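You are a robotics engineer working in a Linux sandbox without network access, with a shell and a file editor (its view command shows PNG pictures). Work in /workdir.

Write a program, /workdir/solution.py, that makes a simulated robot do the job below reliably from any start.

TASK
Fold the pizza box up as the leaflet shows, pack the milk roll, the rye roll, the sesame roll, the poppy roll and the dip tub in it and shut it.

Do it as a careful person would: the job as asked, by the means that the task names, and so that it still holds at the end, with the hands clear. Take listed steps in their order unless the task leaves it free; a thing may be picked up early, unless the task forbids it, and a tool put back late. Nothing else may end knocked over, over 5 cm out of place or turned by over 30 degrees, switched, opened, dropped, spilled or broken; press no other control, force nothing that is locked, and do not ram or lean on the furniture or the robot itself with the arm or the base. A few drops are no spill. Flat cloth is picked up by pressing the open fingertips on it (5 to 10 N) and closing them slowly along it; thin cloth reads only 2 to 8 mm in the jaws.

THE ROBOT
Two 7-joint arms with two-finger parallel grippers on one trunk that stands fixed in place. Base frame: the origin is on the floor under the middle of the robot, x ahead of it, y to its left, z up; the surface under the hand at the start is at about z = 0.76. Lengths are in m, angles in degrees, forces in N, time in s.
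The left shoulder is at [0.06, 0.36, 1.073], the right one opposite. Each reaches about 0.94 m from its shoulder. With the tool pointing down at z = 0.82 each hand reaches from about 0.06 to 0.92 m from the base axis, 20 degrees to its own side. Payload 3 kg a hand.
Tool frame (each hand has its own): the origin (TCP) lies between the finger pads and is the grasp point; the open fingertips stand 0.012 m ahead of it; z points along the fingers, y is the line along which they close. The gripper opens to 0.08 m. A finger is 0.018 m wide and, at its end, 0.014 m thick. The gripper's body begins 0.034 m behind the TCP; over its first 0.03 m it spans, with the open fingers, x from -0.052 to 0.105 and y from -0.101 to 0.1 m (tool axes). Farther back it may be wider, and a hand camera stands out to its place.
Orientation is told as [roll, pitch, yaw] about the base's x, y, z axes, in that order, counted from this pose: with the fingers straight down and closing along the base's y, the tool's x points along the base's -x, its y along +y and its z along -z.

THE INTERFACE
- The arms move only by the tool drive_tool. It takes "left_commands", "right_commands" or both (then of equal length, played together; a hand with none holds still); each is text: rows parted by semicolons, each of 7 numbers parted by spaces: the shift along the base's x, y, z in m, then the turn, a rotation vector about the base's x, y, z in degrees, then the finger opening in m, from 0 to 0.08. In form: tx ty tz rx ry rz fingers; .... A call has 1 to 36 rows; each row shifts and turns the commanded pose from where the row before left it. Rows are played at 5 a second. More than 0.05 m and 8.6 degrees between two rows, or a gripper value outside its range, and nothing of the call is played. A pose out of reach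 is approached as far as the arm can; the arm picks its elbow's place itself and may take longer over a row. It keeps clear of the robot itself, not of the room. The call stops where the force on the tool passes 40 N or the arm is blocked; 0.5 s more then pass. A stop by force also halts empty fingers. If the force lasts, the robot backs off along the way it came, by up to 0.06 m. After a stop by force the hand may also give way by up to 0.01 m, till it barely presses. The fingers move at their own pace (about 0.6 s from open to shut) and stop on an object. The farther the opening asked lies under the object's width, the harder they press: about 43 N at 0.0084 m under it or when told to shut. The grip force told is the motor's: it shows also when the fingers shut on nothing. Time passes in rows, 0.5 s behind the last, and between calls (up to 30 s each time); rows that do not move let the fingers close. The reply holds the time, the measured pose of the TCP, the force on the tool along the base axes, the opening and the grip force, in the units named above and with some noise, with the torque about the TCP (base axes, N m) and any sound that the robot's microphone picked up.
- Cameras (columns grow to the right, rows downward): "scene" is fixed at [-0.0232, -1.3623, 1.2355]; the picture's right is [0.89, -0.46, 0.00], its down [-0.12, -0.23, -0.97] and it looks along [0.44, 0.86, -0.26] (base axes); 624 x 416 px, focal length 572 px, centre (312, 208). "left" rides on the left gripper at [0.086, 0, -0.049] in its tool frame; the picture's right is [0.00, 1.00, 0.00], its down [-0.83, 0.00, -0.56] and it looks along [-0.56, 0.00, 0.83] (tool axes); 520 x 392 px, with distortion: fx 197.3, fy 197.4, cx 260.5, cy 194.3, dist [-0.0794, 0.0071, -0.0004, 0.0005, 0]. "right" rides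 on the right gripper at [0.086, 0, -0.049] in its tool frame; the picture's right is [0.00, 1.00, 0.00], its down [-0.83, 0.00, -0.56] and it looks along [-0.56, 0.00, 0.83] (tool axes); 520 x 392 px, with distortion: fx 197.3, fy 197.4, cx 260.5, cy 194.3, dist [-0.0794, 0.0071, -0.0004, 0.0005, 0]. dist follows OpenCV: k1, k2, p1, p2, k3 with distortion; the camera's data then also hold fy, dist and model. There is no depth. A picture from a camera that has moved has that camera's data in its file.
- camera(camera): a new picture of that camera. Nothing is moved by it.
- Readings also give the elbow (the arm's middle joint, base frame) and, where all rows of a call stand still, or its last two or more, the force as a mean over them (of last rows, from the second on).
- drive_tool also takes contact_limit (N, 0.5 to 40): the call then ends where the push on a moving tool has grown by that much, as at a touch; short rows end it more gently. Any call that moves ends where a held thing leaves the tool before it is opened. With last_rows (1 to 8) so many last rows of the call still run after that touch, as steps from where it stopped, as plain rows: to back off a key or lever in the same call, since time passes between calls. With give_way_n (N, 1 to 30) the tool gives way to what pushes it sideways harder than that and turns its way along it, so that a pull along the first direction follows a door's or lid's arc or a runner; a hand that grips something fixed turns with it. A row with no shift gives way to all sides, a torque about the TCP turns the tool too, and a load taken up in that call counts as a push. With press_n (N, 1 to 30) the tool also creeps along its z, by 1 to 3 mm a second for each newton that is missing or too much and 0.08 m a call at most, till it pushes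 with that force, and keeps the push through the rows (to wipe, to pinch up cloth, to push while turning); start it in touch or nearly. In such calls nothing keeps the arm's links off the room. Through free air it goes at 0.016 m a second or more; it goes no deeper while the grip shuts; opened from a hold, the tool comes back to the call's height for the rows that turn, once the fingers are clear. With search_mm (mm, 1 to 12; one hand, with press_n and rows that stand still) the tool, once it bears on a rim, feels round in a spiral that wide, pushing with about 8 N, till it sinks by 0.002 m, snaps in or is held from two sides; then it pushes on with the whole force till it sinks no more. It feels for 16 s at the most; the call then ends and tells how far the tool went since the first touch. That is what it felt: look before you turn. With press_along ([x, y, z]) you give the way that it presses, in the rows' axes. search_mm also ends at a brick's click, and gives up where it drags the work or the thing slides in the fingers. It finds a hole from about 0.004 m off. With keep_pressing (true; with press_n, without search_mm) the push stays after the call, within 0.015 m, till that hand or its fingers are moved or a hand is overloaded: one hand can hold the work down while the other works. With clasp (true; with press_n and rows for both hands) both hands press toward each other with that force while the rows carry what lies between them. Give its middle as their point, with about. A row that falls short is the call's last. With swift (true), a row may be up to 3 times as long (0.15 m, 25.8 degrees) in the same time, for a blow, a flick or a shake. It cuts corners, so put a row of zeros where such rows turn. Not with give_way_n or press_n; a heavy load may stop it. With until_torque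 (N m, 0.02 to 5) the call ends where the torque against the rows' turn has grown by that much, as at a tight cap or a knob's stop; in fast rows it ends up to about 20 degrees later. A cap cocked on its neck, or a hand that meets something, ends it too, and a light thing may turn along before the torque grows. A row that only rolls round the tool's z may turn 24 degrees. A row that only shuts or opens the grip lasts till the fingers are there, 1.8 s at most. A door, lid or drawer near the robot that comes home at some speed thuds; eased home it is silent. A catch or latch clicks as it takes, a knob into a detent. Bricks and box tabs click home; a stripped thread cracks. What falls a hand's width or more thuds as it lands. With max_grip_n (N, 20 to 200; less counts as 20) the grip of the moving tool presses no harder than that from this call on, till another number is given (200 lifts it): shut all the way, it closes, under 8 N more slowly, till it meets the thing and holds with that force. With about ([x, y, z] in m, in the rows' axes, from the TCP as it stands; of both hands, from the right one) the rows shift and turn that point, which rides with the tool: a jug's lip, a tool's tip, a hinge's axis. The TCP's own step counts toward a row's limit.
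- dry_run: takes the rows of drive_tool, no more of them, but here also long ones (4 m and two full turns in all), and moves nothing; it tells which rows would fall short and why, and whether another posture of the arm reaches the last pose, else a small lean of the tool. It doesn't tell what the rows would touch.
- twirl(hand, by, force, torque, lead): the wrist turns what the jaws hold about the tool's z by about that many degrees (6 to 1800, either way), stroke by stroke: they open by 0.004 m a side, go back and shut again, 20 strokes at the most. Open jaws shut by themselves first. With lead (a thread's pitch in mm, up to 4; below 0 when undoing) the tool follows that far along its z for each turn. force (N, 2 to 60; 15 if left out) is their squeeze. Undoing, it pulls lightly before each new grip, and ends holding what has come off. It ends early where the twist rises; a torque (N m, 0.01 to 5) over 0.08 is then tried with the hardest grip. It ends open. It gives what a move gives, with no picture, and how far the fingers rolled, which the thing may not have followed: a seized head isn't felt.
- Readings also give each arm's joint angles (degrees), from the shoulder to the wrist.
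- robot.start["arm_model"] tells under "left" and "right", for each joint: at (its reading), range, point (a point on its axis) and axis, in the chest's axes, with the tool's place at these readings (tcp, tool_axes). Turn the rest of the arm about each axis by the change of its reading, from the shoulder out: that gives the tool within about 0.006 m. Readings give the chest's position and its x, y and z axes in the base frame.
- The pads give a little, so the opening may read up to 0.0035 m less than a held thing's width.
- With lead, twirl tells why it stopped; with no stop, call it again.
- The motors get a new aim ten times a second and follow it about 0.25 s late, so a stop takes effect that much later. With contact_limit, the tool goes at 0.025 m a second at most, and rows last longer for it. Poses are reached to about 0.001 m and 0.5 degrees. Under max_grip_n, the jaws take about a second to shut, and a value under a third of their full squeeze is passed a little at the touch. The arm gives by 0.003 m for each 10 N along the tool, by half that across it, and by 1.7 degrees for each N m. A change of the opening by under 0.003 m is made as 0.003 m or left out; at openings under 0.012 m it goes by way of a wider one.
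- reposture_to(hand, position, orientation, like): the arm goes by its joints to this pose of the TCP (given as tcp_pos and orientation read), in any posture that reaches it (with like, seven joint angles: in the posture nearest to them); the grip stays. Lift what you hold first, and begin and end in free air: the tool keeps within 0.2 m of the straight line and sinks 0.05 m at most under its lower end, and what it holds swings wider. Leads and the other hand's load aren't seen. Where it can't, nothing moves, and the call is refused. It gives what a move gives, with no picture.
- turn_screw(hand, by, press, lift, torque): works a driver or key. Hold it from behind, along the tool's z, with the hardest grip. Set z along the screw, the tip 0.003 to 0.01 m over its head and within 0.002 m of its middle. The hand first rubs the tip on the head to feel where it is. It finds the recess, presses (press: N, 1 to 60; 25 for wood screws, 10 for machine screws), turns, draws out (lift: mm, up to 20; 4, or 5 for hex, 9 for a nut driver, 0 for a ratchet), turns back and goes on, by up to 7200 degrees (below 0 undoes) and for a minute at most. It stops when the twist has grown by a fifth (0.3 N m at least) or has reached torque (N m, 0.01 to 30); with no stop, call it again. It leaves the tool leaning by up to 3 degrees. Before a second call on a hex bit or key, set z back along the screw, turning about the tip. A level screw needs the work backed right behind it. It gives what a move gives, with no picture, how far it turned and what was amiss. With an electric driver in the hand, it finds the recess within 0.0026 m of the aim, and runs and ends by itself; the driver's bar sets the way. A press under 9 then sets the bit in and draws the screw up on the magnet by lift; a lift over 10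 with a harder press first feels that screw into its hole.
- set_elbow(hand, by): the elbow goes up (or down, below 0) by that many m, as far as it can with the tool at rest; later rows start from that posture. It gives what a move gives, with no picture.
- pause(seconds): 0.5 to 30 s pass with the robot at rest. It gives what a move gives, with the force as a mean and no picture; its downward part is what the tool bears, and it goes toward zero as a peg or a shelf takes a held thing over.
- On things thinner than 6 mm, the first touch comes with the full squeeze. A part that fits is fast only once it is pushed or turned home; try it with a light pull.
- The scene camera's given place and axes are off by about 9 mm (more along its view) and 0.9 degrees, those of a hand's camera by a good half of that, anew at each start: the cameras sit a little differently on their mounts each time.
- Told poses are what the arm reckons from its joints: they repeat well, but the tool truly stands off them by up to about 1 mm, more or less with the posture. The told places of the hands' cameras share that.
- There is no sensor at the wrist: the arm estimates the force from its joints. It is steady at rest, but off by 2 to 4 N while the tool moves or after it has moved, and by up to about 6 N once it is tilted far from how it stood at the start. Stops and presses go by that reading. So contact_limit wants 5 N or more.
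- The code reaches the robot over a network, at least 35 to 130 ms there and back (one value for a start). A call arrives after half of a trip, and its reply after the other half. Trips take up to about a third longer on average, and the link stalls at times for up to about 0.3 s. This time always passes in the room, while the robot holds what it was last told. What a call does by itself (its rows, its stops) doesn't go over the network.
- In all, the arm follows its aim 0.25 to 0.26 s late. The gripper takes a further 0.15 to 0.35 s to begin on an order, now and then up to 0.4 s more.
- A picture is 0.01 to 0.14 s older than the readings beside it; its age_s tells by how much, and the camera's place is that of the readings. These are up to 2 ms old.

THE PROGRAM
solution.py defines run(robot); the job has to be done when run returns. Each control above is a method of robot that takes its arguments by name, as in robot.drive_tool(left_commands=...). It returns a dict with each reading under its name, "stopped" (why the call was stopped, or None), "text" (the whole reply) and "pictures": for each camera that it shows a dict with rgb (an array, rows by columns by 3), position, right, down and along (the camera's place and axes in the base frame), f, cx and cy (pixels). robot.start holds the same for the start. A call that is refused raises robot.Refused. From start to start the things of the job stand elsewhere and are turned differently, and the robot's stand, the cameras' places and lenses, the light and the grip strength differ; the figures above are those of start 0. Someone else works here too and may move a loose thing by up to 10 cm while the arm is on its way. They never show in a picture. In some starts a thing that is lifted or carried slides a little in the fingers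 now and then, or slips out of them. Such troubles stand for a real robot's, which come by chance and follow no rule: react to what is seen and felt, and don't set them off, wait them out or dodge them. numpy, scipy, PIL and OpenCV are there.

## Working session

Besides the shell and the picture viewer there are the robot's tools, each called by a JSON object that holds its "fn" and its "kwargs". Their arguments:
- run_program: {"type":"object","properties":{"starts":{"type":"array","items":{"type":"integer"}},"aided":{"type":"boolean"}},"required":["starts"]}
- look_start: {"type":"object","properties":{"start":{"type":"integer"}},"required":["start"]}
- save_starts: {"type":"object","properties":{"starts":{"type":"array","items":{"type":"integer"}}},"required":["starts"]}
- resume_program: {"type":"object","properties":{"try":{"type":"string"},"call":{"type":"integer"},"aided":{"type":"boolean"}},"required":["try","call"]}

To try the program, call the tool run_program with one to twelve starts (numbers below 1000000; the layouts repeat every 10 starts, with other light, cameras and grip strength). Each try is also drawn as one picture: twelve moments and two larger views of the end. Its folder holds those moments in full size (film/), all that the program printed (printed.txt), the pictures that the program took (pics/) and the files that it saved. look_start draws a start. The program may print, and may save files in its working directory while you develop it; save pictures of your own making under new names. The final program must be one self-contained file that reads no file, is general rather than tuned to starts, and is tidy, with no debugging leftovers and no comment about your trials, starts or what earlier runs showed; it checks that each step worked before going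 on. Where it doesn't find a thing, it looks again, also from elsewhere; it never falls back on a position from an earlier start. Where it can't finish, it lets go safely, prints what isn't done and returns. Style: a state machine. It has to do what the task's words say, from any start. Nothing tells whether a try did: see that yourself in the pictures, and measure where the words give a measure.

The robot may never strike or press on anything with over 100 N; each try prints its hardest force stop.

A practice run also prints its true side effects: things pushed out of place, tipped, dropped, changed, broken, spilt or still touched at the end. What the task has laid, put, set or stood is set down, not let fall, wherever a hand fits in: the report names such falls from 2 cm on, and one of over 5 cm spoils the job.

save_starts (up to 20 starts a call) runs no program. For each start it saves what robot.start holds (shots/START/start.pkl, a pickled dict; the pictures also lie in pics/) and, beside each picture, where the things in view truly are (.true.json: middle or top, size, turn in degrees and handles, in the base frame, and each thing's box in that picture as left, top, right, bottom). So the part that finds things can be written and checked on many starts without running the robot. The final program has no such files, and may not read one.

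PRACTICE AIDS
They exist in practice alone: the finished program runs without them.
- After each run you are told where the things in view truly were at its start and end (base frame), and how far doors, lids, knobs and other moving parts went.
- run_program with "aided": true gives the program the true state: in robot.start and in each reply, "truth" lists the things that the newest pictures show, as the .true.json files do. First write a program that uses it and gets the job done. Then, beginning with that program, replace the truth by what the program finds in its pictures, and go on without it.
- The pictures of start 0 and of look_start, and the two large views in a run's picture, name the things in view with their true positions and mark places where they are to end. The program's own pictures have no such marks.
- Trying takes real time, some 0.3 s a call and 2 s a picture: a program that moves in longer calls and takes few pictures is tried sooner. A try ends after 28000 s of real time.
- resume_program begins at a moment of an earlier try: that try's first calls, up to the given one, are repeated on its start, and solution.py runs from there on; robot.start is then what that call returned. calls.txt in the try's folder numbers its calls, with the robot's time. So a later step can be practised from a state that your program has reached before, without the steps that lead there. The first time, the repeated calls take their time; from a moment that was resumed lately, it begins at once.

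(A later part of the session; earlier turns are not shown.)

```bash
cd /workdir; cat fin/a_geom.py fin/b_box.py fin/d_arms.py
```

```text
"""Folds the pizza box, packs four rolls and the dip tub in it and shuts it."""
import re
from collections import Counter

import cv2
import numpy as np
from scipy.optimize import least_squares, linear_sum_assignment
from scipy.spatial.transform import Rotation

LEFT, RIGHT = 'left', 'right'
HANDS = (LEFT, RIGHT)
TABLE_Z = 0.76
SHOULDER = (0.06, 0.36)
TIP = 0.012
TOOL_DOWN = np.diag([-1.0, 1.0, -1.0])


class Failed(Exception):
    """A step cannot be finished."""


# ---------------------------------------------------------------- geometry

def vec(*a):
    return np.array(a, float)


def sin(degrees):
    return np.sin(np.radians(degrees))


def cos(degrees):
    return np.cos(np.radians(degrees))


def unit(a):
    return a / np.maximum(np.linalg.norm(a, axis=-1, keepdims=True), 1e-12)


def turn(axis, degrees):
    return Rotation.from_rotvec(np.radians(degrees) * unit(vec(*axis))).as_matrix()


def wrap(degrees, near=0.0):
    return (degrees - near + 180) % 360 - 180 + near


class Pose:
    """A hand: its TCP, its lean from upright, its yaw (not wrapped) and its opening."""

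    def __init__(self, p, lean, yaw, width):
        self.p, self.lean, self.yaw, self.width = vec(*p), lean, yaw, width
        self.axes = lean @ turn((0, 0, 1), yaw) @ TOOL_DOWN

    @staticmethod
    def from_axes(p, axes, near, width):
        back = -axes[:, 2]
        hinge = np.cross((0, 0, 1), back)
        lean = turn(hinge, np.degrees(np.arctan2(np.linalg.norm(hinge), back[2])))
        flat = lean.T @ axes @ TOOL_DOWN
        return Pose(p, lean, wrap(np.degrees(np.arctan2(flat[1, 0], flat[0, 0])), near), width)

    def moved(self, shift):
        return Pose(self.p + shift, self.lean, self.yaw, self.width)

    def raised(self, dz):
        return self.moved(vec(0, 0, dz))

    def opened(self, width):
        return Pose(self.p, self.lean, self.yaw, width)

    def carried(self, start, goal):
        """This pose, if it rides along with a frame from `start` to `goal`."""
        swing = goal.axes @ start.axes.T
        return Pose(goal.world(start.local(self.p)), swing @ self.lean @ swing.T, self.yaw + goal.angle - start.angle, self.width)

    def rows_to(self, other, step, swing):
        lean = np.degrees(Rotation.from_matrix(other.lean @ self.lean.T).magnitude())
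        rows = max(np.linalg.norm(other.p - self.p) / step, (abs(other.yaw - self.yaw) + lean) / swing)
        return max(1, int(np.ceil(rows - 1e-6)))

    def toward(self, other, share):
        swing = Rotation.from_matrix(other.lean @ self.lean.T).as_rotvec()
        return Pose(self.p + share * (other.p - self.p), Rotation.from_rotvec(share * swing).as_matrix() @ self.lean,
                    self.yaw + share * (other.yaw - self.yaw), other.width)


class Frame:
    """A frame on the table. In the box's frame +y is the front and +x the side far from the robot at first."""

    def __init__(self, x, y, angle):
        self.x, self.y, self.angle = x, y, angle
        self.origin, self.axes = vec(x, y, TABLE_Z), turn((0, 0, 1), angle)

    def world(self, points):
        return self.origin + np.asarray(points, float) @ self.axes.T

    def local(self, points):
        return (np.asarray(points, float) - self.origin) @ self.axes

    def way(self, *direction):
        return self.axes @ vec(*direction)

    def toward(self, other, share):
        return Frame(*((1 - share) * vec(self.x, self.y, self.angle) + share * vec(other.x, other.y, other.angle)))

    def turned(self, angle, about):
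        pivot = self.world(about)
        return Frame(*(pivot + turn((0, 0, 1), angle) @ (self.origin - pivot))[:2], self.angle + angle)

    def pose(self, at, yaw, lean_x=0.0, lean_y=0.0, width=0.0, on=(0, 0, 0)):
        """The point `on` (tool axes, from between the fingertips) lies at `at`; the wrist leans toward +x and +y."""
        lean = self.axes @ turn((1, 0, 0), -lean_y) @ turn((0, 1, 0), lean_x) @ self.axes.T
        pose = Pose(self.world(at), lean, self.angle + yaw, width)
        return pose.moved(-pose.axes @ (vec(*on) + vec(0, 0, TIP)))


BASE = Frame(0.0, 0.0, 0.0)


# ---------------------------------------------------------------- the box

CARD = 0.003
HALF_X, HALF_Y, WALL = 0.0915, 0.0965, 0.053
NEAR, FAR = -1, 1
FRONT, BACK = 1, -1


def both_ways(*half):
    return list(half) + [(u, -v) for u, v in half[::-1]]


def cut_blank():
    """Panel: parent, hinge point and direction away from the hinge (in the parent), outline (away from, along the hinge)."""
    cut = {'base': (None, None, None, both_ways((-HALF_Y, HALF_X), (HALF_Y, HALF_X))),
           'front wall': ('base', (HALF_Y, 0), (1, 0), both_ways((0, HALF_X), (WALL, HALF_X))),
           'wall top': ('front wall', (WALL, 0), (1, 0), both_ways((0, 0.089), (0.007, 0.089))),
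           'inner wall': ('wall top', (0.007, 0), (1, 0), both_ways((0, 0.089), (0.051, 0.0868))),
           'back wall': ('base', (-HALF_Y, 0), (-1, 0), both_ways((0, HALF_X), (WALL, HALF_X))),
           'lid': ('back wall', (WALL, 0), (1, 0), both_ways((0, 0.088), (0.184, 0.088))),
           'flap': ('lid', (0.184, 0), (1, 0), both_ways((0, 0.0832), (0.0455, 0.071)))}
    ear = ((0, 0.002), (0.0593, 0.002), (0.0593, 0.0415), (0.042, 0.0515), (0, 0.0515))
    wing = ((0, 0.0052), (0.015, 0.0115), (0.03, 0.0275), (0.039, 0.0432), (0.045, 0.058), (0.045, 0.158), (0, 0.178))
    for side in (NEAR, FAR):
        cut['side', side] = ('base', (0, side * HALF_X), (0, side), both_ways((0, 0.093), (WALL, 0.093)))
        cut['wing', side] = ('lid', (0, -side * 0.088), (0, -side), [(u, side * v) for u, v in wing])
        for end in (FRONT, BACK):
            way = -side * end
            cut['ear', side, end] = (('side', side), (0, way * 0.093), (0, way), [(u, -way * v) for u, v in ear])
    return cut


CUT = cut_blank()


class Panel:
    """A panel in the box's frame: u leads away from its hinge, v along it, n is its inner face's normal."""

    def __init__(self, origin, u, v, n, outline):
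        self.origin, self.u, self.v, self.n, self.outline = origin, u, v, n, np.array(outline, float)

    def at(self, u, v=0.0, n=0.0):
        return self.origin + np.multiply.outer(u, self.u) + np.multiply.outer(v, self.v) + n * self.n

    def covers(self, points):
        u, v = (points - self.origin) @ self.u, (points - self.origin) @ self.v
        corners = self.outline
        edges = np.roll(corners, -1, 0) - corners
        sides = edges[:, 0] * (v[:, None] - corners[:, 1]) - edges[:, 1] * (u[:, None] - corners[:, 0])
        return (sides >= 0).all(1) | (sides <= 0).all(1)

    def crosses(self, eye, points):
        """Whether the rays from the eye through the points meet the panel."""
        rays = points - eye
        reach = (self.origin - eye) @ self.n / (rays @ self.n + 1e-12)
        return (reach > 0) & self.covers(eye + reach[:, None] * rays)


def fold(angles):
    """All panels, with the creases at these angles."""
    panels = {'base': Panel(vec(0, 0, CARD / 2), vec(0, 1, 0), vec(1, 0, 0), vec(0, 0, 1), CUT['base'][3])}
    for name, (parent, hinge, away, outline) in CUT.items():
        if parent:
            p, c, s = panels[parent], cos(angles.get(name, 0.0)), sin(angles.get(name, 0.0))
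            u, v = away[0] * p.u + away[1] * p.v, away[0] * p.v - away[1] * p.u
            panels[name] = Panel(p.at(*hinge), c * u + s * p.n, v, c * p.n - s * u, outline)
    return panels


def edge_samples(outline, spacing=0.007):
    """Rows of u, v and the outward direction, all round an outline."""
    corners, rows = np.array(outline, float), []
    for a, b in zip(corners, np.roll(corners, -1, 0)):
        count = max(1, round(np.linalg.norm(b - a) / spacing))
        out = unit(vec(b[1] - a[1], a[0] - b[0]))
        out *= np.sign(out @ (a - corners.mean(0)))
        rows += [(*(a + (b - a) * (i + 0.5) / count), *out) for i in range(count)]
    return np.array(rows)


EDGES = {name: edge_samples(cut[3]) for name, cut in CUT.items()}
EDGE_OWNERS = np.concatenate([[i] * len(rows) for i, rows in enumerate(EDGES.values())])


def edge_points(panels):
    return np.vstack([panels[name].at(rows[:, 0], rows[:, 1]) for name, rows in EDGES.items()])


def finger_points(width=0.0, fingers=(-1, 1)):
    """Points on the fingers' surface, in tool axes from between the fingertips."""
    ring = ((-1, 0), (0, 0), (1, 0), (-1, 0.5), (1, 0.5), (-1, 1), (-0.5, 1), (0, 1), (0.5, 1), (1, 1))
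    return np.array([(a * np.interp(d, (0, 0.046), (0.009, 0.0105)),
                      finger * (width / 2 + b * np.interp(d, (0, 0.036), (0.014, 0.0264))), -d)
                     for d in np.linspace(0, 0.046, 47) for finger in fingers for a, b in ring])


def against(frame, panel, at, yaw, lean_x=0.0, lean_y=0.0, gap=0.0, width=0.0, fingers=(-1, 1), way=None):
    """Fingertips at `at`, moved along `way` (else outward) till the fingers just touch the panel's outer face."""
    way = -panel.n if way is None else vec(*way)
    points = at + finger_points(width, fingers) @ BASE.pose(at, yaw, lean_x, lean_y).axes.T
    depth = ((points - panel.origin) @ panel.n + CARD / 2) / -(way @ panel.n)
    over = panel.covers(points + depth[:, None] * way)
    return frame.pose(at + ((depth[over] if over.any() else depth).max() + gap) * way, yaw, lean_x, lean_y, width)


def pinch(frame, at, back, camera, width=0.0, out=0.0):
    """The TCP lies at `at`, or `out` from there; the wrist and the camera lie in these two directions."""
    axes = frame.axes @ np.column_stack([camera, np.cross(camera, back), -back])
    return Pose.from_axes(frame.world(at + out * back), axes, 0, width)


# ---------------------------------------------------------------- moving

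class Stopped(Failed):
    """A move was cut short."""


class Arms:
    """Both arms, driven through absolute poses. `aim` follows the robot's commanded poses."""

    def __init__(self, robot):
        self.robot, self.reply, self.clicks = robot, robot.start, 0
        self.aim = {hand: BASE.pose((0, 0, 0), 0, width=0.08) for hand in HANDS}
        self.holds, self.grips = set(), set()
        self.sync(*HANDS)

    def read(self, hand, name):
        return np.array(self.reply[f'{hand}_{name}'])

    def measured(self, hand):
        axes = Rotation.from_euler('xyz', self.read(hand, 'orientation'), degrees=True).as_matrix() @ TOOL_DOWN
        return Pose.from_axes(self.read(hand, 'tcp_pos'), axes, self.aim[hand].yaw, self.aim[hand].width)

    def sync(self, *hands):
        self.aim.update({hand: self.measured(hand) for hand in hands})

    def move(self, waypoints, step=0.04, swing=8.0):
        """Plays straight legs through the waypoints, each a dict of poses by hand."""
        hands = [hand for hand in HANDS if any(hand in waypoint for waypoint in waypoints)]
        path, here = [], self.aim
        for waypoint in waypoints:
            there = {**here, **waypoint}
            rows = max(here[hand].rows_to(there[hand], step, swing) for hand in hands)
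            path += [{hand: here[hand].toward(there[hand], (i + 1) / rows) for hand in hands} for i in range(rows)]
            here = there
        for first in range(0, len(path), 36):
            played = self.play(hands, path[first:first + 36])
            if self.reply['stopped']:
                return self.move(path[min(first + played, len(path) - 1):], step, swing)

    def play(self, hands, path):
        """One call. It may end early where a pinched thing leaves the fingers; any other stop raises."""
        commands = {}
        for hand in hands:
            poses = [self.aim[hand]] + [row[hand] for row in path]
            rows = [(*(b.p - a.p), *Rotation.from_matrix(b.axes @ a.axes.T).as_rotvec(degrees=True), b.width)
                    for a, b in zip(poses, poses[1:])]
            commands[hand + '_commands'] = '; '.join(' '.join(f'{value:.5f}' for value in row) for row in rows)
        self.reply = self.robot.drive_tool(**commands)
        self.clicks += 'click' in self.reply['text']
        stop = self.reply['stopped'] or ('out of reach' if 'out of reach' in self.reply['text'] else '')
        row = re.search(r'row (\d+)', stop)
        played = min(int(row[1]), len(path)) if row else len(path)
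        self.aim.update(path[played - 1])
        if 'left the tool' in stop:
            self.sync(*hands)
        elif stop:
            self.sync(*(HANDS if 'passed its limit' in stop else hands))
            raise Stopped(stop.split(';')[0])
        return played

    def go(self, hand, *poses, **pace):
        self.move([{hand: pose} for pose in poses], **pace)

    def wait(self, hand, width):
        """Stands still while the fingers go to this opening."""
        self.go(hand, *[self.aim[hand].opened(width)] * 4)

    def above(self, hand, height):
        return self.aim[hand].raised(max(0.0, TABLE_Z + height - self.aim[hand].p[2]))

    def over(self, hand, pose, height=0.12):
        """Rises to a height, crosses over and comes straight down to the pose."""
        self.release(hand)
        self.go(hand, self.above(hand, height), pose.raised(max(0.0, TABLE_Z + height - pose.p[2])), pose)

    def repose(self, hand, pose, like=None):
        """Goes by the joints, to the posture nearest to `like` or else to the plain one with the elbow up."""
        if like is None:
            side = 1 if hand == LEFT else -1
            bearing = -side * np.degrees(np.arctan2(pose.p[1] - side * SHOULDER[1], pose.p[0] - SHOULDER[0]))
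            like = (bearing - 15, 20, 15, 130, 0, 40, bearing + side * pose.yaw)
        orientation = Rotation.from_matrix(pose.axes @ TOOL_DOWN).as_euler('xyz', degrees=True)
        self.reply = self.robot.reposture_to(hand=hand, position=pose.p.tolist(), orientation=orientation.tolist(),
                                             like=[float(angle) for angle in like])
        self.aim[hand] = pose.opened(self.aim[hand].width)
        self.sync(hand)
        if self.reply['stopped']:
            raise Stopped(self.reply['stopped'].split(';')[0])

    def press(self, hand, force, way=(0, 0, -1), limit=0.012):
        """Creeps on till the hand pushes with about this force; the push stays."""
        for _ in range(8):
            missing = force + self.read(hand, 'contact_force') @ way
            if missing < 2 or limit <= 0:
                break
            depth = min(missing / 3500, 0.005)
            self.go(hand, self.aim[hand].moved(depth * np.asarray(way)), step=0.003)
            limit -= depth

    def hold(self, hand, pose):
        """Pins the card to the table with the open fingertips."""
        self.over(hand, pose.opened(0.08).raised(0.012))
        self.holds.add(hand)
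        self.go(hand, pose.opened(0.08).raised(-0.003), step=0.004)
        self.press(hand, 24)

    def release(self, hand):
        if hand in self.holds:
            self.holds.remove(hand)
            self.go(hand, self.aim[hand].raised(0.028), step=0.01)

    def pinch(self, hand, pose=None):
        """Shuts the fingers on card, here or on the way to a pose."""
        self.go(hand, *[(pose or self.aim[hand]).opened(0.0)] * 4)
        self.grips.add(hand)
        self.check_grip(hand)

    def check_grip(self, hand):
        if not 0.0015 < self.read(hand, 'gripper_width') < 0.008:
            raise Failed(f'the {hand} hand does not hold the card')

    def let_go(self, hand, width, back):
        """Opens the fingers and draws them back along themselves."""
        self.grips.discard(hand)
        pose = self.aim[hand].opened(width)
        self.go(hand, pose, pose, pose, pose.moved(-back * pose.axes[:, 2]))

    def withdraw(self, keep=()):
        """Frees the hands from whatever they were at, a pinning hand last. The hands in `keep` do not open."""
        for hand in sorted(HANDS, key=self.holds.__contains__):
            self.holds.discard(hand)
            if self.aim[hand].p[2] < TABLE_Z + 0.19:
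                width = self.aim[hand].width
                self.let_go(hand, width if hand in keep else max(width, 0.03), 0.07)
                self.go(hand, self.above(hand, 0.13))
```

```bash
cd /workdir; cat fin/e_job.py
```

```text
# ---------------------------------------------------------------- the job

SIDES = [('side', side) for side in (NEAR, FAR)]
WINGS = [('wing', side) for side in (NEAR, FAR)]
SIDE_OF = {LEFT: NEAR, RIGHT: FAR}

# The flat blank: its centre of gravity and radius of gyration, and how far its middle stays from the table's edge.
GRAVITY_Y, GYRATION, ON_TABLE = -0.075, 0.17, 0.047
# Where along a wing it is worked on, and two finger openings.
WING_AT, ASTRIDE, JAWS = 0.14, 0.05, 0.068
# The angle at which the creased back wall rests, and that of the lid while its flap is pushed in.
LID_REST, AJAR = 23.5, 68
OFFSET = 0
# The goods' places in the box (x, y, the hand's yaw): a pinwheel that leaves room for the fingers, the wings and the flap.
SPOTS = dict(zip(GOODS, ((-0.054, -0.031, 0), (0.028, -0.057, 90), (0.054, 0.027, 0), (-0.029, 0.052, 90), (0, -0.002, -20))))

# Arm postures (joint angles).
ELBOWS_OUT = {LEFT: (-19, 33, 66, 121, -40, 51, -20), RIGHT: (-107, 45, 98, 149, -57, 56, -55)}
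UNDER_RIM = (50, 10, -10, 145, -85, 35, -90)
LEANING_OUT = (-35, 55, 45, 95, -45, 85, 35)
AT_FLAT_WING = (22, 5, 20, 145, 120, 47, -65)
AT_WING = {LEFT: (20, -10, 20, 145, 60, 47, -40), RIGHT: (-20, 15, -20, 148, 60, 98, -32)}

# After trouble a state is tried again, or else the state named here; each at most so often.
AFTER_TROUBLE = {'start_far_side': 'place_blank', 'lock_tabs': 'inner_wall', 'grasp': 'find_good',
                 'tuck_flap': 'raise_lid', 'press_lid': 'raise_lid'}
MOST_TRIES = {'place_blank': 12, 'lock_tabs': 6, 'find_good': 8, 'grasp': 8, 'stow': 6, 'tuck_flap': 6}


class Job:
    """The state machine: each state does one step, checks it and returns the next state."""

    def __init__(self, robot):
        self.robot, self.arms = robot, Arms(robot)
        self.mounts = {hand: np.zeros(6) for hand in HANDS}
        self.box, self.bends, self.creases = None, {}, []
        self.edge, self.goods_y = 0.0, None
        self.goods, self.good, self.in_hand, self.packed = {}, None, False, []
        self.locked = self.folded = False

    def work(self, state):
        tries, troubled = Counter(), False
        while state:
            name = state.__name__
            tries[name, self.good] += 1
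            if tries[name, self.good] > MOST_TRIES.get(name, 4):
                return self.give_up()
            try:
                if troubled:
                    self.recover()
                state, troubled = self.step(state), False
            except (Failed, self.robot.Refused) as trouble:
                print(f'{name}: {trouble}')
                state, troubled = getattr(self, AFTER_TROUBLE.get(name, name)), True

    def step(self, state):
        return state()

    def recover(self):
        """Frees both hands and looks how things stand."""
        self.arms.withdraw(keep=[LEFT] if self.in_hand else [])
        if self.edge:
            self.look(*([RIGHT] if self.in_hand or not self.mounts[LEFT].any() else HANDS))

    def give_up(self):
        try:
            if self.in_hand:
                self.set_down(self.goods[self.good])
            self.arms.withdraw()
        except (Failed, self.robot.Refused) as trouble:
            print(f'letting go: {trouble}')
        undone = [] if self.folded else ['folding the box']
        undone += [f'packing the {name}' for name in GOODS if name not in self.packed]
        print('Not done:', ', '.join(undone + ['shutting the box']))

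    # ------------------------------------------------------------ looking

    def view(self, hand):
        picture = self.robot.camera(camera=hand)['pictures'][hand]
        return View(hand, picture, robot_spheres(self.arms.reply), self.mounts[hand], self.edge)

    def view_from(self, hand, pose):
        self.arms.go(hand, pose, pose)
        return self.view(hand)

    def calibrate(self, hand, views):
        """Fits a camera's mount to the flat blank."""
        self.box = fit_box(views, self.box, self.bends, calibrate=[hand])[0]
        if not agrees(views, self.box, self.bends, 0.65):
            self.mounts[hand][:] = 0
            raise Failed('the views of the blank do not agree')

    def locate(self, views):
        """Measures the box's place and the creases in work; searches farther if it is not where it was left."""
        box, bends = measure_box(views, self.box, self.bends, self.creases)
        if not agrees(views, box, bends, 0.7):
            box, bends = measure_box(views, search_box(views, self.box, self.bends, 0.12, 24), self.bends, self.creases)
            if not agrees(views, box, bends, 0.6):
                raise Failed('the box does not look as it should')
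        self.box, self.bends = box, bends

    def look(self, *hands):
        """These hands rise on both sides of the box and look at it."""
        focus, height = (-0.1, 0.2) if self.locked else (-0.01, 0.15)
        arms, (x, y, _) = self.arms, self.box.world((0, focus, 0))
        posts = {hand: BASE.pose((x, y - 0.15 * side, height), 90 * side, width=0.08) for hand, side in SIDE_OF.items()}
        for hand in hands:
            arms.release(hand)
        arms.move([{hand: arms.above(hand, height - 0.02) for hand in hands}] + [{hand: posts[hand] for hand in hands}])
        for hand in hands:
            arms.repose(hand, posts[hand], ELBOWS_OUT[hand])
        views = [self.view(hand) for hand in hands]
        self.locate(views)
        return views

    def bend(self, name):
        return self.bends.get(name, 0.0)

    def expect(self, name, least, most=180):
        if not least <= self.bend(name) <= most:
            raise Failed(f'{name} stands at {self.bend(name):.0f} degrees')

    # ------------------------------------------------------------ the flat blank

    def survey(self):
        """Finds the blank and the table's edge, and calibrates the right camera on the blank."""
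        arms = self.arms
        arms.go(LEFT, BASE.pose((0.46, 0.2, 0.34), 0, width=0.08))
        for y in (-0.22, -0.42, 0.0):
            views = [self.view_from(RIGHT, BASE.pose((0.5, y, 0.3), 0, width=0.08))]
            self.box = fit_box(views, search_box(views, Frame(0.6, y, 0), {}, 0.3, 90), {})[0]
            if agreement(views, self.box, {})[0] > 100:
                break
        else:
            raise Failed('the blank is not seen')
        for yaw, x, y in ((0, 0, -0.22), (0, 0, 0.04), (90, -0.03, -0.15), (180, -0.03, -0.22), (180, -0.03, 0.04)):
            views.append(self.view_from(RIGHT, self.box.pose((x, y, 0.18), yaw - self.box.angle, width=0.08)))
            if yaw == 90:
                arms.repose(RIGHT, arms.aim[RIGHT], ELBOWS_OUT[RIGHT])
        self.calibrate(RIGHT, views)
        self.edge = find_table_edge(views, self.box)
        return self.survey_goods

    def survey_goods(self):
        """Finds out how near the goods lie, for the box has to stay clear of them."""
        for y, height in ((0.33, 0.25), (0.25, 0.2), (0.42, 0.2)):
            self.sight(BASE.pose((self.edge + 0.16, self.box.y + y, height), 0, width=0.08), 0.3)
            if len(self.goods) == len(GOODS):
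                break
        if len(self.goods) < len(GOODS) - 1:
            raise Failed('the rolls and the tub are not seen')
        self.goods_y = min(good.y for good in self.goods.values())
        self.arms.go(LEFT, BASE.pose((0.46, 0.2, 0.34), 0, width=0.08))
        return self.place_blank

    def place_blank(self):
        """Pushes the blank by its far edge, first square and then part way over the table's edge."""
        arms, box = self.arms, self.box
        way = box.x - self.edge - ON_TABLE
        if self.bend(('side', FAR)) >= 15:
            return self.near_side
        if way < 0.004 and abs(box.angle) < 2.5:
            return self.start_far_side
        if abs(box.angle) > 2 + 30 * way:
            (x, y), yaw, width = ((0.143, 0.115) if box.angle < 0 else (0.133, -0.265)), 160, 0.0
            pivot = (0, GRAVITY_Y - GYRATION ** 2 / (y - GRAVITY_Y), 0)
            places = [box.turned(angle, pivot) for angle in np.linspace(0, -box.angle, 8)]
        else:
            (x, y), yaw, width = (HALF_X + WALL, GRAVITY_Y), 180, 0.08
            places = [box, Frame(box.x - way, box.y - way * sin(box.angle / 2), 0)]

        def at(place, gap=0.0, height=0.001):
            return place.pose((x + gap, y, height), yaw, lean_x=-22, width=width, on=(-0.009, 0.0 if width else 0.014, 0))

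        arms.over(RIGHT, at(box, 0.012, 0.012))
        arms.go(RIGHT, at(box, 0.012), step=0.003)
        arms.go(RIGHT, *[at(place) for place in places], at(places[-1], 0.008), step=0.006)
        self.box = places[-1]
        arms.go(RIGHT, at(self.box, 0.008, 0.05))
        self.locate([self.view_from(RIGHT, self.box.pose((0.05, GRAVITY_Y, 0.18), 180, width=0.08))])
        return self.place_blank

    def start_far_side(self):
        """Pins the far side and tilts the rest of the blank up, so that the far side stands off the table."""
        arms, name = self.arms, ('side', FAR)
        if not self.mounts[LEFT].any():
            views = self.look(RIGHT)
            views += [self.view_from(LEFT, self.box.pose((x, y, 0.18), yaw, width=0.08))
                      for yaw, x, y in ((0, 0.02, 0.1), (-90, 0, 0.1), (-180, 0.03, 0.1))]
            self.calibrate(LEFT, views)
        box, self.creases = self.box, [name, 'back wall']

        def under(angle, gap=0.0):
            along, down = vec(-cos(angle), 0, sin(angle)), vec(-sin(angle), 0, -cos(angle))
            rim = vec(HALF_X - gap, 0.075, CARD / 2) + (2 * HALF_X + WALL) * along + CARD / 2 * down
            lean = np.interp(angle, (0, 30), (35, 25))
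            return box.pose(rim - 0.016 * vec(-sin(lean), 0, cos(lean)), -180, lean_x=-lean, on=(0.009, 0, 0))

        arms.over(LEFT, box.pose((-0.18, 0.08, 0.04), -180))
        arms.go(LEFT, under(0, 0.025))
        arms.hold(RIGHT, box.pose((HALF_X + 0.028, -0.035, CARD), 180, lean_x=8))
        arms.go(LEFT, under(0, 0.004), step=0.01)
        arms.go(LEFT, *[under(angle) for angle in (*np.linspace(0, 62, 16), *np.linspace(62, 30, 6))])
        arms.release(RIGHT)
        arms.go(RIGHT, arms.aim[RIGHT].moved(box.way(0.02, 0, 0.05)))
        arms.go(LEFT, *[under(angle) for angle in np.linspace(30, 0, 12)], under(0, 0.025),
                box.pose((-0.18, 0.08, 0.04), -180))
        self.box, self.bends[name] = Frame(*box.world((0.024, 0, 0))[:2], box.angle - 2.5), 24
        self.look(*HANDS)
        self.expect(name, 15)
        return self.near_side

    # ------------------------------------------------------------ sides and ears

    def fold_side(self, side):
        """Pushes a side far over, so that it springs back to upright."""
        arms, box, name = self.arms, self.box, ('side', side)
        hand, start = LEFT if side == NEAR else RIGHT, min(self.bend(name), 80)

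        def at(angle):
            panel = fold({name: angle})[name]
            lean = np.interp(angle, (90, 140), (-35, -25)) if side == NEAR else 20
            if side == FAR and angle < 90:
                tips = np.maximum(panel.at(WALL, 0.06) - vec(0, 0, 0.013), (-1, -1, 0.005))
                return against(box, panel, tips, 180, lean, way=(1, 0, 0))
            return against(box, panel, panel.at(np.interp(angle, (90, 140), (0.04, 0.047)), 0.06), side * 180, lean)

        arms.over(hand, box.pose((side * 0.18, -side * 0.07, 0.06), side * 180))
        arms.go(hand, at(start).moved(box.way(side * 0.02, 0, 0.005)))
        arms.go(hand, at(start).moved(box.way(side * 0.01, 0, 0)), step=0.01)
        arms.go(hand, *[at(angle) for angle in np.linspace(start, 146, 26)])
        arms.press(hand, 29, box.way(-side * sin(20), 0, -cos(20)), limit=0.03)
        arms.go(hand, *[at(angle) for angle in np.linspace(146, 68, 10)])
        self.bends.update({name: 88, ('ear', side, FRONT): -28, ('ear', side, BACK): -28})

    def near_side(self):
        self.creases = SIDES + ['back wall']
        self.arms.hold(RIGHT, self.box.pose((0.005, -0.1, CARD), 180))
        self.fold_side(NEAR)
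        self.arms.over(LEFT, self.box.pose((-0.1, 0.17, 0.13), -180))
        self.look(*HANDS)
        self.expect(('side', NEAR), 80)
        return self.far_side

    def far_side(self):
        self.arms.hold(LEFT, self.box.pose((-0.005, 0.1, CARD), 0))
        self.fold_side(FAR)
        self.creases, self.bends['back wall'] = SIDES, 0.0
        self.look(RIGHT)
        self.expect(('side', FAR), 80)
        return self.back_ears

    def shift_blank(self, x):
        """Slides the blank by its far side to this x, and as near to the left arm as the goods allow."""
        arms, goal = self.arms, Frame(x, min(-0.15, self.goods_y - 0.27), 0)
        if np.linalg.norm(goal.origin - self.box.origin) < 0.005 and abs(self.box.angle) < 1.5:
            return
        self.stand_aside(LEFT)
        grips = [place.pose((HALF_X, -0.03, 0.022), 90) for place in (self.box, goal)]
        arms.over(RIGHT, grips[0].opened(0.03))
        arms.wait(RIGHT, 0.0)
        arms.go(RIGHT, grips[0].raised(0.0005), grips[1].raised(0.0005), grips[1], step=0.015, swing=2)
        arms.wait(RIGHT, 0.03)
        self.box = goal
        self.look(*HANDS)

    def fold_ear(self, side, end):
        """Squeezes an ear onto its side like pliers, so that it springs back to square."""
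        arms, box, hand = self.arms, self.box, LEFT if end == FRONT else RIGHT
        corner = vec(side * (HALF_X + 0.035 * cos(self.bends['side', side])), end * 0.093, 0.022)

        def at(angle, gap=0.0, slack=0.0):
            reach, half = np.interp(angle, (0, 120), (0.038, 0.045)), angle / 2
            depth = reach * sin(half) - CARD / 2 * cos(half) - 0.009 - gap
            return box.pose(corner - depth * vec(side * cos(half), end * sin(half), 0), -end * (90 + side * (90 - half)),
                            width=min(0.08, 2 * reach * cos(half) + CARD * sin(half) + slack))

        start = np.clip(self.bends['ear', side, end], -30, 75)
        arms.over(hand, at(start, 0.012, 0.02))
        arms.go(hand, *[at(angle) for angle in np.linspace(start, 160, 26)], at(160), at(160))
        arms.go(hand, *[at(angle, slack=0.008) for angle in np.linspace(160, 80, 8)], *[at(75, 0.005, 0.02)] * 2)
        self.bends['ear', side, end] = 87

    def fold_ears(self, end):
        names = [('ear', side, end) for side in (FAR, NEAR)]
        self.creases = SIDES + names
        for name in names:
            if self.bends[name] < 76:
                self.fold_ear(*name[1:])
        self.look(LEFT if end == FRONT else RIGHT)
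        for name in names:
            self.expect(name, 76)
        self.creases = SIDES

    def back_ears(self):
        self.shift_blank(max(self.box.x, 0.53))
        if self.bend(('side', NEAR)) < 78:
            return self.near_side
        self.arms.hold(LEFT, self.box.pose((-0.005, 0.1, CARD), 0))
        self.fold_ears(BACK)
        return self.front_ears

    def front_ears(self):
        self.shift_blank(self.edge + ON_TABLE)
        self.arms.hold(RIGHT, self.box.pose((0, -0.16, CARD), 90))
        self.fold_ears(FRONT)
        return self.square_sides

    def square_sides(self):
        """Nudges both sides upright, so that the ears lie where the inner wall will close over them."""
        arms, box = self.arms, self.box
        if RIGHT not in arms.holds:
            arms.hold(RIGHT, box.pose((0, -0.16, CARD), 90))
        for side in (NEAR, FAR):
            outside, inside, clear = (box.pose((side * (HALF_X + CARD / 2 + 0.009 + gap), 0.06, 0.04), -180)
                                      for gap in (0.016, -0.003, 0.006))
            arms.over(LEFT, outside)
            arms.go(LEFT, inside, clear, step=0.004)
            self.bends['side', side] = 90
        self.look(*HANDS)
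        for name in SIDES:
            self.expect(name, 84, 96)
        return self.front_wall

    # ------------------------------------------------------------ the front wall

    def front_wall(self):
        """Lifts the front wall by the overhanging edge of the inner wall."""
        self.creases = ['front wall']
        if self.bend('front wall') >= 20:
            return self.inner_wall
        self.shift_blank(self.edge + ON_TABLE)
        arms, box = self.arms, self.box

        def at(angle, gap=0.0):
            panel = fold({'front wall': angle, 'wall top': 0.06 * angle, 'inner wall': 0.05 * angle})['inner wall']
            return against(box, panel, panel.at(0.02, -0.075), -180, lean_x=-38, gap=gap)

        outside = at(0, 0.005).moved(box.way(-0.025, 0, 0))
        arms.repose(LEFT, outside.raised(0.16), UNDER_RIM)
        arms.go(LEFT, outside)
        arms.hold(RIGHT, box.pose((0, -0.122, CARD), 180))
        arms.go(LEFT, at(0, 0.003), step=0.01)
        arms.go(LEFT, *[at(angle) for angle in (*np.linspace(0, 90, 20), *np.linspace(90, 28, 10))])
        arms.go(LEFT, at(28).moved(box.way(-0.04, 0, 0)))
        arms.go(LEFT, arms.above(LEFT, 0.19))
        self.bends['front wall'] = 36
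        arms.repose(LEFT, box.pose((0, 0.2, 0.18), -90), ELBOWS_OUT[LEFT])
        arms.wait(LEFT, 0.08)
        self.locate([self.view(LEFT)])
        self.expect('front wall', 20)
        return self.inner_wall

    def inner_wall(self):
        """Raises the front wall, rolls its top over the ears and pinches the inner wall down."""
        arms, box, width, start = self.arms, self.box, 0.04, self.bends['front wall']
        self.creases = ['front wall', 'wall top', 'inner wall']
        if RIGHT not in arms.holds:
            arms.hold(RIGHT, box.pose((0, -0.122, CARD), 180))

        def inner(wall, curl):
            return fold({'front wall': wall, 'wall top': 0.52 * curl, 'inner wall': 0.48 * curl})['inner wall']

        def behind(wall, curl, gap=0.0):
            panel, lean = inner(wall, curl), np.interp(wall + curl, (60, 120), (22, 0))
            corner = panel.at(0.0525) - vec(0, 0, np.interp(wall, (30, 90), (0.02, 0.009)))
            tips = corner - BASE.pose(corner, -180, lean_y=lean).axes[:, 1] * (width / 2 + 0.014)
            return against(box, panel, tips, -180, lean_y=lean, gap=gap, width=width, fingers=(1,), way=(0, 1, 0))

        def upon(wall, curl, u, back):
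            return box.pose(inner(wall, curl).at(u, 0, -CARD / 2), -180, width=width, on=(0, width / 2 + back, 0))

        def jaws(opening, height, y=None):
            return box.pose((0, y or 0.099 - opening / 2, height), -180, width=opening)

        arms.over(LEFT, behind(start, 0, 0.015), 0.16)
        arms.go(LEFT, *[behind(wall, 0.12 * (wall - start)) for wall in np.linspace(start, 90, 14)])
        arms.go(LEFT, behind(90, 14), behind(90, 22), *[upon(90, curl, 0.044, 0.014) for curl in np.linspace(30, 60, 6)],
                *[upon(wall, curl, 0.044, 0.014) for wall, curl in np.linspace((90, 60), (88, 90), 6)],
                *[upon(88, curl, 0.03, 0) for curl in np.linspace(90, 112, 5)])
        arms.go(LEFT, arms.aim[LEFT].raised(-0.022), *[jaws(0.033, 0.0285)] * 2, jaws(0.033, 0.016), step=0.003)
        arms.go(LEFT, *[jaws(0.026, 0.016)] * 2, *[jaws(0.02, 0.016)] * 2,
                *[jaws(0, 0.016, y) for y in (0.09, 0.092, 0.093, 0.093)])
        return self.lock_tabs

    def lock_tabs(self):
        """Rocks the pinched wall and presses its top with the palm, till the tabs click into their slots."""
        arms, box = self.arms, self.box

        def rocked(lean, width=0.0):
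            return box.pose((0, 0.093, 0.036), -180, lean_y=lean, width=width, on=(0, 0, -0.02))

        arms.clicks = 0
        arms.wait(LEFT, 0.0)
        arms.go(LEFT, rocked(10), rocked(10), swing=3)
        for lean in (5, 2, 0, -3, -6):
            if not arms.clicks:
                arms.go(LEFT, rocked(lean), swing=0.7)
        arms.go(LEFT, *[rocked(0, 0.016)] * 3)
        arms.go(LEFT, rocked(0, 0.016).raised(-0.005), step=0.003)
        arms.press(LEFT, 20, limit=0.01)
        arms.go(LEFT, rocked(0, 0.016))
        if not arms.clicks:
            return self.lock_tabs
        self.bends.update({'front wall': 90, 'wall top': 88, 'inner wall': 92})
        self.creases = []
        if not agrees(self.look(*HANDS), self.box, self.bends, 0.3, ['front wall', 'wall top']):
            self.creases = ['front wall', 'wall top', 'inner wall']
            raise Failed('the front wall has sprung open')
        self.locked = True
        return self.back_wall
```

```bash
cd /workdir; cat fin/f_lid.py fin/g_pack.py fin/h_shut.py
```

```text
    # ------------------------------------------------------------ the lid's creases

    def stand_aside(self, hand):
        side = SIDE_OF[hand]
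        self.arms.over(hand, BASE.pose((0.5, self.box.y - 0.38 * side, 0.26), 90 * side, width=0.08), 0.2)

    def grip_side(self, hand):
        """Pinches a side: the left hand the near one, the right hand the far one, leaning clear of the lid."""
        arms = self.arms
        if hand in arms.grips:
            return
        if hand == RIGHT:
            grip = self.box.pose((HALF_X, 0.045, 0.031), 90, lean_y=25, width=0.03)
        else:
            grip = self.box.pose((-HALF_X, 0.045, 0.022), -90, width=0.03)
        self.stand_aside(LEFT if hand == RIGHT else RIGHT)
        arms.repose(hand, grip.raised(0.13), LEANING_OUT if hand == RIGHT else None)
        arms.go(hand, grip)
        arms.pinch(hand)

    def carry(self, hand, goal):
        """Slides the box by the pinched side. It turns while it is farthest from the robot."""
        arms, box, grip = self.arms, self.box, self.arms.aim[hand]

        def at(share):
            way = box.toward(goal, min(1, 1.5 * share) if goal.x > box.x else max(0, 1.5 * share - 0.5))
            return grip.carried(box, Frame(way.x, way.y, box.toward(goal, share).angle))

        rows = 3 + int(max(abs(goal.angle - box.angle) / 4, np.linalg.norm(goal.origin - box.origin) / 0.012))
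        arms.go(hand, *[at(share).raised(0.0005) for share in np.linspace(0, 1, rows)], at(1))
        self.box = goal

    def lid_place(self, x, angle=-90):
        return Frame(x, min(-0.15, self.goods_y - 0.19), angle)

    def wing_grip(self, side, back, angle, width=0.0, out=0.0):
        panels = fold({'back wall': back, ('wing', side): angle})
        wing = panels['wing', side]
        return pinch(self.box, wing.at(0.033, side * WING_AT), wing.u, panels['lid'].u, width, out)

    def back_wall(self):
        """Turns the lid toward the robot, out over the table's edge, and lifts it by a wing till the back wall stands."""
        arms = self.arms
        self.grip_side(RIGHT)
        self.carry(RIGHT, self.lid_place(min(self.edge + 0.24, 0.65)))
        self.look(LEFT)
        self.creases, start = ['back wall'], self.bend('back wall')

        def at(back, *grip):
            return self.wing_grip(NEAR, back, *grip)

        arms.repose(LEFT, at(start, 25, 0.045, 0.04).raised(0.17), AT_FLAT_WING)
        arms.go(LEFT, at(start, 25, 0.045, 0.04).raised(-0.008))
        arms.go(LEFT, at(start, 25, 0.045).raised(-0.008), step=0.01)
        arms.pinch(LEFT, at(start, 25))
        arms.go(LEFT, *[at(back, 18) for back in np.linspace(start, 92, 20)])
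        arms.check_grip(LEFT)
        arms.go(LEFT, *[at(back, 8) for back in np.linspace(92, LID_REST, 10)])
        arms.let_go(LEFT, 0.04, 0.07)
        self.bends['back wall'] = LID_REST
        return self.flap

    def flap(self):
        """Creases the lid's flap, but only so far that its spring will hold the lid shut."""
        arms, back, start = self.arms, self.bend('back wall'), self.bend('flap')
        box = self.lid_place(0.67, -105)

        def at(angle, width=0.0, out=0.0):
            flap = fold({'back wall': back, 'flap': angle})['flap']
            return pinch(box, flap.at(0.036, 0.064), cos(65) * flap.u + sin(65) * flap.v,
                         sin(65) * flap.u - cos(65) * flap.v, width, out)

        self.grip_side(RIGHT)
        arms.go(LEFT, at(start, 0.07, 0.11))
        self.carry(RIGHT, box)
        arms.go(LEFT, at(start, 0.07), step=0.02)
        arms.pinch(LEFT)
        arms.go(LEFT, *[at(angle) for angle in np.linspace(start, 100, 15)])
        arms.check_grip(LEFT)
        arms.go(LEFT, *[at(angle) for angle in np.linspace(100, 50, 8)])
        arms.let_go(LEFT, 0.03, 0.11)
        self.bends['flap'] = 50
        return self.wings

    def lid_between_hands(self):
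        """Lays the box so that both hands can get at the wings."""
        arms = self.arms
        self.grip_side(RIGHT)
        self.carry(RIGHT, self.lid_place(max(0.6, self.edge + 0.115)))
        arms.let_go(RIGHT, 0.03, 0.1)
        arms.go(RIGHT, arms.aim[RIGHT].moved(vec(0, -0.15, 0.08)))

    def wings(self):
        """Pinches both wings and turns them up, one after the other."""
        arms, back, start = self.arms, self.bend('back wall'), np.mean([self.bend(name) for name in WINGS])
        self.lid_between_hands()

        def at(hand, angle, *grip):
            return self.wing_grip(SIDE_OF[hand], back, angle, *grip)

        def both(angle, *grip):
            return {hand: at(hand, angle, *grip) for hand in HANDS}

        arms.repose(RIGHT, at(RIGHT, start, 0.07, 0.07).raised(0.03), AT_WING[RIGHT])
        arms.move([both(start, 0.07, 0.06)])
        arms.move([both(start, 0.07)], step=0.02)
        for hand in HANDS:
            arms.pinch(hand)
        for hand in HANDS:
            arms.go(hand, *[at(hand, angle) for angle in np.linspace(start, 110, 17)])
            arms.check_grip(hand)
            arms.go(hand, *[at(hand, angle) for angle in np.linspace(110, 54, 9)])
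        arms.move([both(54, 0.03)] * 3 + [both(54, 0.03, 0.05)])
        arms.grips.clear()
        self.bends.update(dict.fromkeys(WINGS, 53))
        return self.square_wings

    def square_wings(self):
        """Squeezes both wings flat onto the lid like pliers, so that they spring back to square."""
        arms, panels, wide = self.arms, fold({'back wall': self.bend('back wall')}), 0.036
        start = min(self.bend(name) for name in WINGS)
        if abs(self.box.angle + 90) > 8:
            self.lid_between_hands()

        def both(slope, out, up, width=wide, on=0.014):
            """The point `on` behind the upper fingertip lies `out` from and `up` over each wing's hinge."""
            poses = {}
            for hand, side in SIDE_OF.items():
                wing = panels['wing', side]
                back, across = cos(slope) * wing.u + sin(slope) * wing.n, cos(slope) * wing.n - sin(slope) * wing.u
                tips = wing.at(out, side * WING_AT, up) - across * (width / 2 + on)
                poses[hand] = pinch(self.box, tips, back, panels['lid'].u, width, TIP)
            return poses

        def edge(angle, gap=0.0):
            return both(70, 0.045 * cos(angle) + CARD / 2 + gap, 0.045 * sin(angle) - np.interp(angle, (50, 90), (0.016, 0.012)))

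        def face(angle, slope):
            return both(slope, 0.034 * cos(angle) + CARD / 2, 0.034 * sin(angle))

        def jaws(out, width, low=0.002):
            return both(0, out, width - low, width, 0.0)

        clear = both(70, 0.08, 0.12, on=0.0)
        arms.move([clear])
        for hand in HANDS:
            arms.repose(hand, clear[hand], AT_WING[hand])
        arms.move([both(70, 0.06, 0.06), edge(start, 0.012)] + [edge(angle) for angle in np.linspace(start, 90, 7)]
                  + [face(96, 70)] + [face(102, slope) for slope in np.linspace(70, 0, 11)])
        arms.move([jaws(-0.011, wide, 0.012), jaws(-0.016, wide, 0.008), jaws(-0.02, 0.032, 0.005), jaws(-0.027, 0.028),
                   jaws(-0.034, 0.025), jaws(-0.04, 0.022), jaws(-0.04, 0.014)] + [jaws(-0.04, 0.0)] * 4)
        squeezed = [arms.read(hand, 'gripper_width') for hand in HANDS]
        arms.move([jaws(-0.04, width, 0.004) for width in np.linspace(0.016, 0.07, 8)] + [jaws(-0.04, 0.07, 0.009)] * 2
                  + [jaws(0.025, 0.07, 0.009), both(30, 0.06, 0.06, on=0.0), clear], step=0.02)
        if not all(0.004 < width < 0.012 for width in squeezed):
            raise Failed('a wing has slipped past the fingers')
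        self.bends.update(dict.fromkeys(WINGS, 93))
        return self.turn_back

    def turn_back(self):
        """Turns the box's front to the goods, with the lid over the table again, and checks the lid's creases."""
        arms = self.arms
        self.creases = []
        self.look(*HANDS)
        self.grip_side(LEFT)
        self.carry(LEFT, Frame(max(self.edge + 0.115, 0.5), min(-0.12, self.goods_y - 0.19), 0))
        arms.let_go(LEFT, 0.03, 0.08)
        self.creases = ['back wall', 'flap'] + WINGS
        self.look(*HANDS)
        wings = min(self.bend(name) for name in WINGS)
        for state, angle, least in ((self.back_wall, self.bend('back wall'), 12), (self.flap, self.bend('flap'), 25),
                                    (self.wings, wings, 35), (self.square_wings, wings, 84)):
            if angle < least:
                return state
        self.folded = True
        return self.find_good

    # ------------------------------------------------------------ packing

    def spot(self, name):
        x, y, yaw = SPOTS[name]
        return Good(*self.box.world((x, y, 0))[:2], self.box.angle + yaw, CARD)

    def sight(self, pose, reach):
        """Looks from a pose, notes the goods within a reach of it, and tells whether the next good is among them."""
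        view = self.view_from(LEFT, pose)
        low, high = (np.clip(pose.p[:2] + way * reach, (self.edge, -1), (self.edge + 0.36, 1)) for way in (-1, 1))
        found = self.detect(view, low, high)
        self.goods.update({name: good for name, good in found.items() if name not in self.packed})
        return self.good in found

    def detect(self, view, low, high):
        return Sorter(view).goods(low, high, self.box if self.folded else None, self.goods)

    def sight_box(self):
        return self.sight(self.box.pose((0, -0.025, 0.125), -90, width=0.08), 0.13)

    def lies_well(self):
        """Whether the good lies at its spot, clear of where the wings and the flap come down."""
        x, y, _ = self.box.local(self.goods[self.good].origin)
        return np.hypot(*(vec(x, y) - SPOTS[self.good][:2])) < 0.011 and abs(x) < 0.063 and y < 0.06

    def find_good(self):
        """Chooses the next good. If its place is not known, looks for it in the box and over the table."""
        self.good = next((name for name in GOODS if name not in self.packed), None)
        if self.good is None:
            return self.raise_lid
        self.arms.go(LEFT, self.arms.above(LEFT, 0.12))
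        posts = [BASE.pose((self.edge + x, self.goods_y + y, 0.2), 0, width=JAWS)
                 for x, y in ((0.14, 0.05), (0.25, 0.0), (0.2, 0.2), (0.1, -0.05), (0.27, -0.15))]
        if self.good in self.goods or self.sight_box() or any(self.sight(post, 0.22) for post in posts):
            return self.grasp
        raise Failed(f'the {self.good} is not seen')

    def grasp_yaw(self):
        """The yaw that meets two flat sides of the good and leaves the hand most room."""
        good = self.goods[self.good]
        others = [other.origin for name, other in self.goods.items() if name != self.good]
        yaws = np.arange(-180, 46, 15) if self.good == TUB else good.angle % 90 + np.arange(-270, 1, 90)

        def merit(yaw):
            hand = Frame(good.x, good.y, yaw)
            fingers = hand.world([(x, y, 0) for x in (-0.009, 0.009) for y in (-0.052, -0.034, 0.034, 0.052)])
            body = hand.world([(0.055, 0, 0), (-0.11, 0, 0)] + [(x, y, 0) for x in (-0.025, 0.025) for y in (-0.1, 0.1)])
            room = [0.012, self.edge + 0.335 - body[:, 0].max()]
            room += [np.linalg.norm(fingers - other, axis=1).min() - 0.029 for other in others]
            walls = np.abs(np.abs(self.box.local(fingers)[:, :2] / (HALF_X, HALF_Y)).max(1) - 1) * HALF_X
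            return min(*room, walls.min() - 0.008) - 2e-5 * abs(yaw + 45)

        return max((yaw for yaw in yaws if -200 < yaw < 70), key=merit)

    def feels_good(self):
        """Whether the left fingers press on something. Single readings are too noisy to tell."""
        return np.median([self.robot.pause(seconds=0.5)['left_finger_force'] for _ in range(3)]) > 0.7

    def grasp(self):
        """Comes down over the good in stages, looking again at each, and shuts the fingers till they feel it."""
        arms, yaw = self.arms, 0.0

        def over(height):
            return BASE.pose((*self.goods[self.good].origin[:2], height), yaw, width=JAWS)

        def lost():
            del self.goods[self.good]
            return self.find_good

        if not (self.sight_box() if self.goods[self.good].floor == CARD else self.sight(over(0.12), 0.13)):
            return lost()
        if self.lies_well():
            self.packed.append(self.good)
            return self.find_good
        before, yaw = self.goods[self.good], self.grasp_yaw()
        arms.go(LEFT, over(0.075))
        seen = self.sight(over(0.075 if before.floor == CARD else 0.05), 0.13)
        if not seen or np.linalg.norm(self.goods[self.good].origin - before.origin) > 0.006:
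            arms.go(LEFT, arms.above(LEFT, 0.075))
            return self.grasp
        arms.go(LEFT, over(arms.aim[LEFT].p[2] - TABLE_Z - TIP), over(self.goods[self.good].floor + 0.011), step=0.012)
        for width in (0.0496, 0.0465, 0.0434):
            arms.wait(LEFT, width)
            if self.feels_good():
                self.in_hand = True
                return self.stow
        arms.let_go(LEFT, JAWS, 0.06)
        raise Failed(f'the fingers do not feel the {self.good}')

    def set_down(self, place):
        """Carries the good just over the walls and sets it down."""
        arms, width = self.arms, self.arms.aim[LEFT].width
        yaw = wrap(2 * place.angle, -120) / 2

        def at(height, opening=width):
            return BASE.pose((place.x, place.y, height), yaw, width=opening)

        arms.go(LEFT, arms.above(LEFT, 0.05), step=0.015)
        self.peek('lifted')
        arms.go(LEFT, arms.above(LEFT, 0.08), at(0.08), step=0.025)
        self.peek('carried')
        arms.go(LEFT, at(place.floor + 0.0115), step=0.012)
        self.in_hand = False
        arms.go(LEFT, *[at(place.floor + 0.0115, 0.058)] * 3, at(0.075, 0.058), step=0.015)

    def stow(self):
        """Sets the good down at its spot; the next look at it tells whether it lies there."""
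        self.set_down(self.spot(self.good))
        self.goods[self.good] = self.spot(self.good)
        return self.grasp

    # ------------------------------------------------------------ shutting

    def at_front(self, y, z, width=0.0, lean=35):
        """The left fingers, slanting down onto a point before the box."""
        return self.box.pose((0, y, z), -90, lean_y=lean, width=width, on=(-0.009, 0, 0))

    def astride(self, angle):
        """The right hand with one finger on the lid and the other behind the back wall."""
        y = -0.0985 + ASTRIDE * cos(40)
        z = WALL + 0.0006 + (CARD / 2 + (y + HALF_Y) * cos(angle)) / sin(angle)
        return self.box.pose((0, y, z), 0, lean_y=-40, width=ASTRIDE, on=(0, ASTRIDE / 2, 0))

    def raise_lid(self):
        """The right hand pushes the back wall upright and the lid over, while the left one keeps the box from sliding."""
        arms = self.arms
        self.creases = ['back wall', 'lid']
        self.look(*HANDS)
        box, start = self.box, self.bend('back wall')

        def push(back, angle, u, lean=45, yaw=90):
            lid = fold({'back wall': back, 'lid': angle})['lid']
            tips = lid.at(u) - BASE.pose(lid.origin, yaw, lean_y=-lean).axes[:, 1] * (ASTRIDE / 2 + 0.007)
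            return against(box, lid, tips, yaw, lean_y=-lean, width=ASTRIDE)

        def at_hinge(back, width=0.0):
            hinge = fold({'back wall': back})['lid'].origin
            return box.pose(hinge + (0, -0.002, 0.001), 0, lean_y=-40, width=width, on=(0, -width / 2, 0))

        if self.bend('lid') < 25:
            path = [push(back, 0, 0.172) for back in np.linspace(start, 88, 14)] + [push(88, 0, u) for u in np.linspace(0.16, 0.06, 8)]
            path += [push(90.5, angle, 0.058, lean) for angle, lean in np.linspace((0, 45), (46, 40), 12)]
            path += [push(90.5, 46, 0.058, 40, yaw) for yaw in np.linspace(90, 0, 13)]
            behind = path[0].moved(box.way(0, -0.06, -0.01))
        else:
            path = [at_hinge(back) for back in np.linspace(start - 6, 90, 14)]
            path += [at_hinge(90, width) for width in np.linspace(0.01, ASTRIDE, 9)]
            behind = path[0].moved(box.way(0, -0.03, 0.02))
        arms.repose(RIGHT, box.pose((0, box.local(behind.p)[1], 0.22), behind.yaw - box.angle))
        arms.move([{LEFT: self.at_front(0.13, 0.14, 0.07), RIGHT: behind.moved(box.way(0, -0.01, 0.06))},
                   {LEFT: self.at_front(0.11, 0.048, 0.07), RIGHT: behind}])
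        arms.move([{LEFT: self.at_front(0.098, 0.048, 0.07), RIGHT: behind.toward(path[0], 0.8)}], step=0.01)
        arms.go(RIGHT, *path, self.astride(50))
        arms.go(LEFT, self.at_front(0.15, 0.06, 0.07))
        self.bends.update({'back wall': 90, 'lid': 50})
        return self.tuck_flap

    def tuck_flap(self):
        """The left fingers' side pushes the flap's edge in; the right hand lowers the lid till the edge slips behind the wall."""
        arms = self.arms
        _, y, z = fold({**self.bends, 'lid': AJAR})['flap'].at(0.0455)
        arms.go(LEFT, self.at_front(0.16, 0.14, lean=0))
        arms.go(RIGHT, self.astride(55), self.astride(AJAR + OFFSET), step=0.002)
        self.peek('ajar')
        arms.go(LEFT, self.at_front(y + 0.02, z - 0.01, lean=0))
        arms.go(LEFT, self.at_front(y + 0.0065, z - 0.014, lean=0), self.at_front(0.0835, 0.0595, lean=0), step=0.005)
        self.peek('flap in')
        arms.go(RIGHT, self.astride(86 + OFFSET), step=0.001)
        self.peek('down')
        arms.go(LEFT, self.at_front(0.096, 0.062, lean=0), self.at_front(0.096, 0.1, lean=0), step=0.01)
        self.bends.update({'lid': 86, 'flap': 40})
        view = self.view_from(LEFT, self.box.pose((0, 0.03, 0.14), -90))
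        self.peek('out')
        before_wall = self.box.world([(x, 0.116, 0.06) for x in np.linspace(-0.05, 0.05, 11)])
        flap_is_outside = np.median(tints(view.sample(view.rgb, view.project(before_wall)[None]))[..., 0]) > 0.3
        return self.tuck_flap if flap_is_outside else self.press_lid

    def press_lid(self):
        """Presses the lid down flush, takes both hands away and looks whether it stays shut."""
        arms = self.arms

        def on_top(height):
            return self.box.pose((0, 0.06, height), -90, lean_y=10)

        arms.go(LEFT, on_top(0.115))
        arms.go(LEFT, on_top(0.056), on_top(0.056), step=0.005)
        self.peek('pressed')
        arms.go(LEFT, on_top(0.1), step=0.01)
        arms.go(RIGHT, arms.aim[RIGHT].moved(self.box.way(0, -0.03, 0.04)))
        self.bends.update({'back wall': 88, 'lid': 92, 'flap': 88})
        self.look(*HANDS)
        if self.bend('back wall') + self.bend('lid') < 174:
            self.bends['flap'] = 35
            raise Failed('the lid stands open')
        return None

    def peek(self, tag):
        pass


def run(robot):
    job = Job(robot)
    job.work(job.survey)
```

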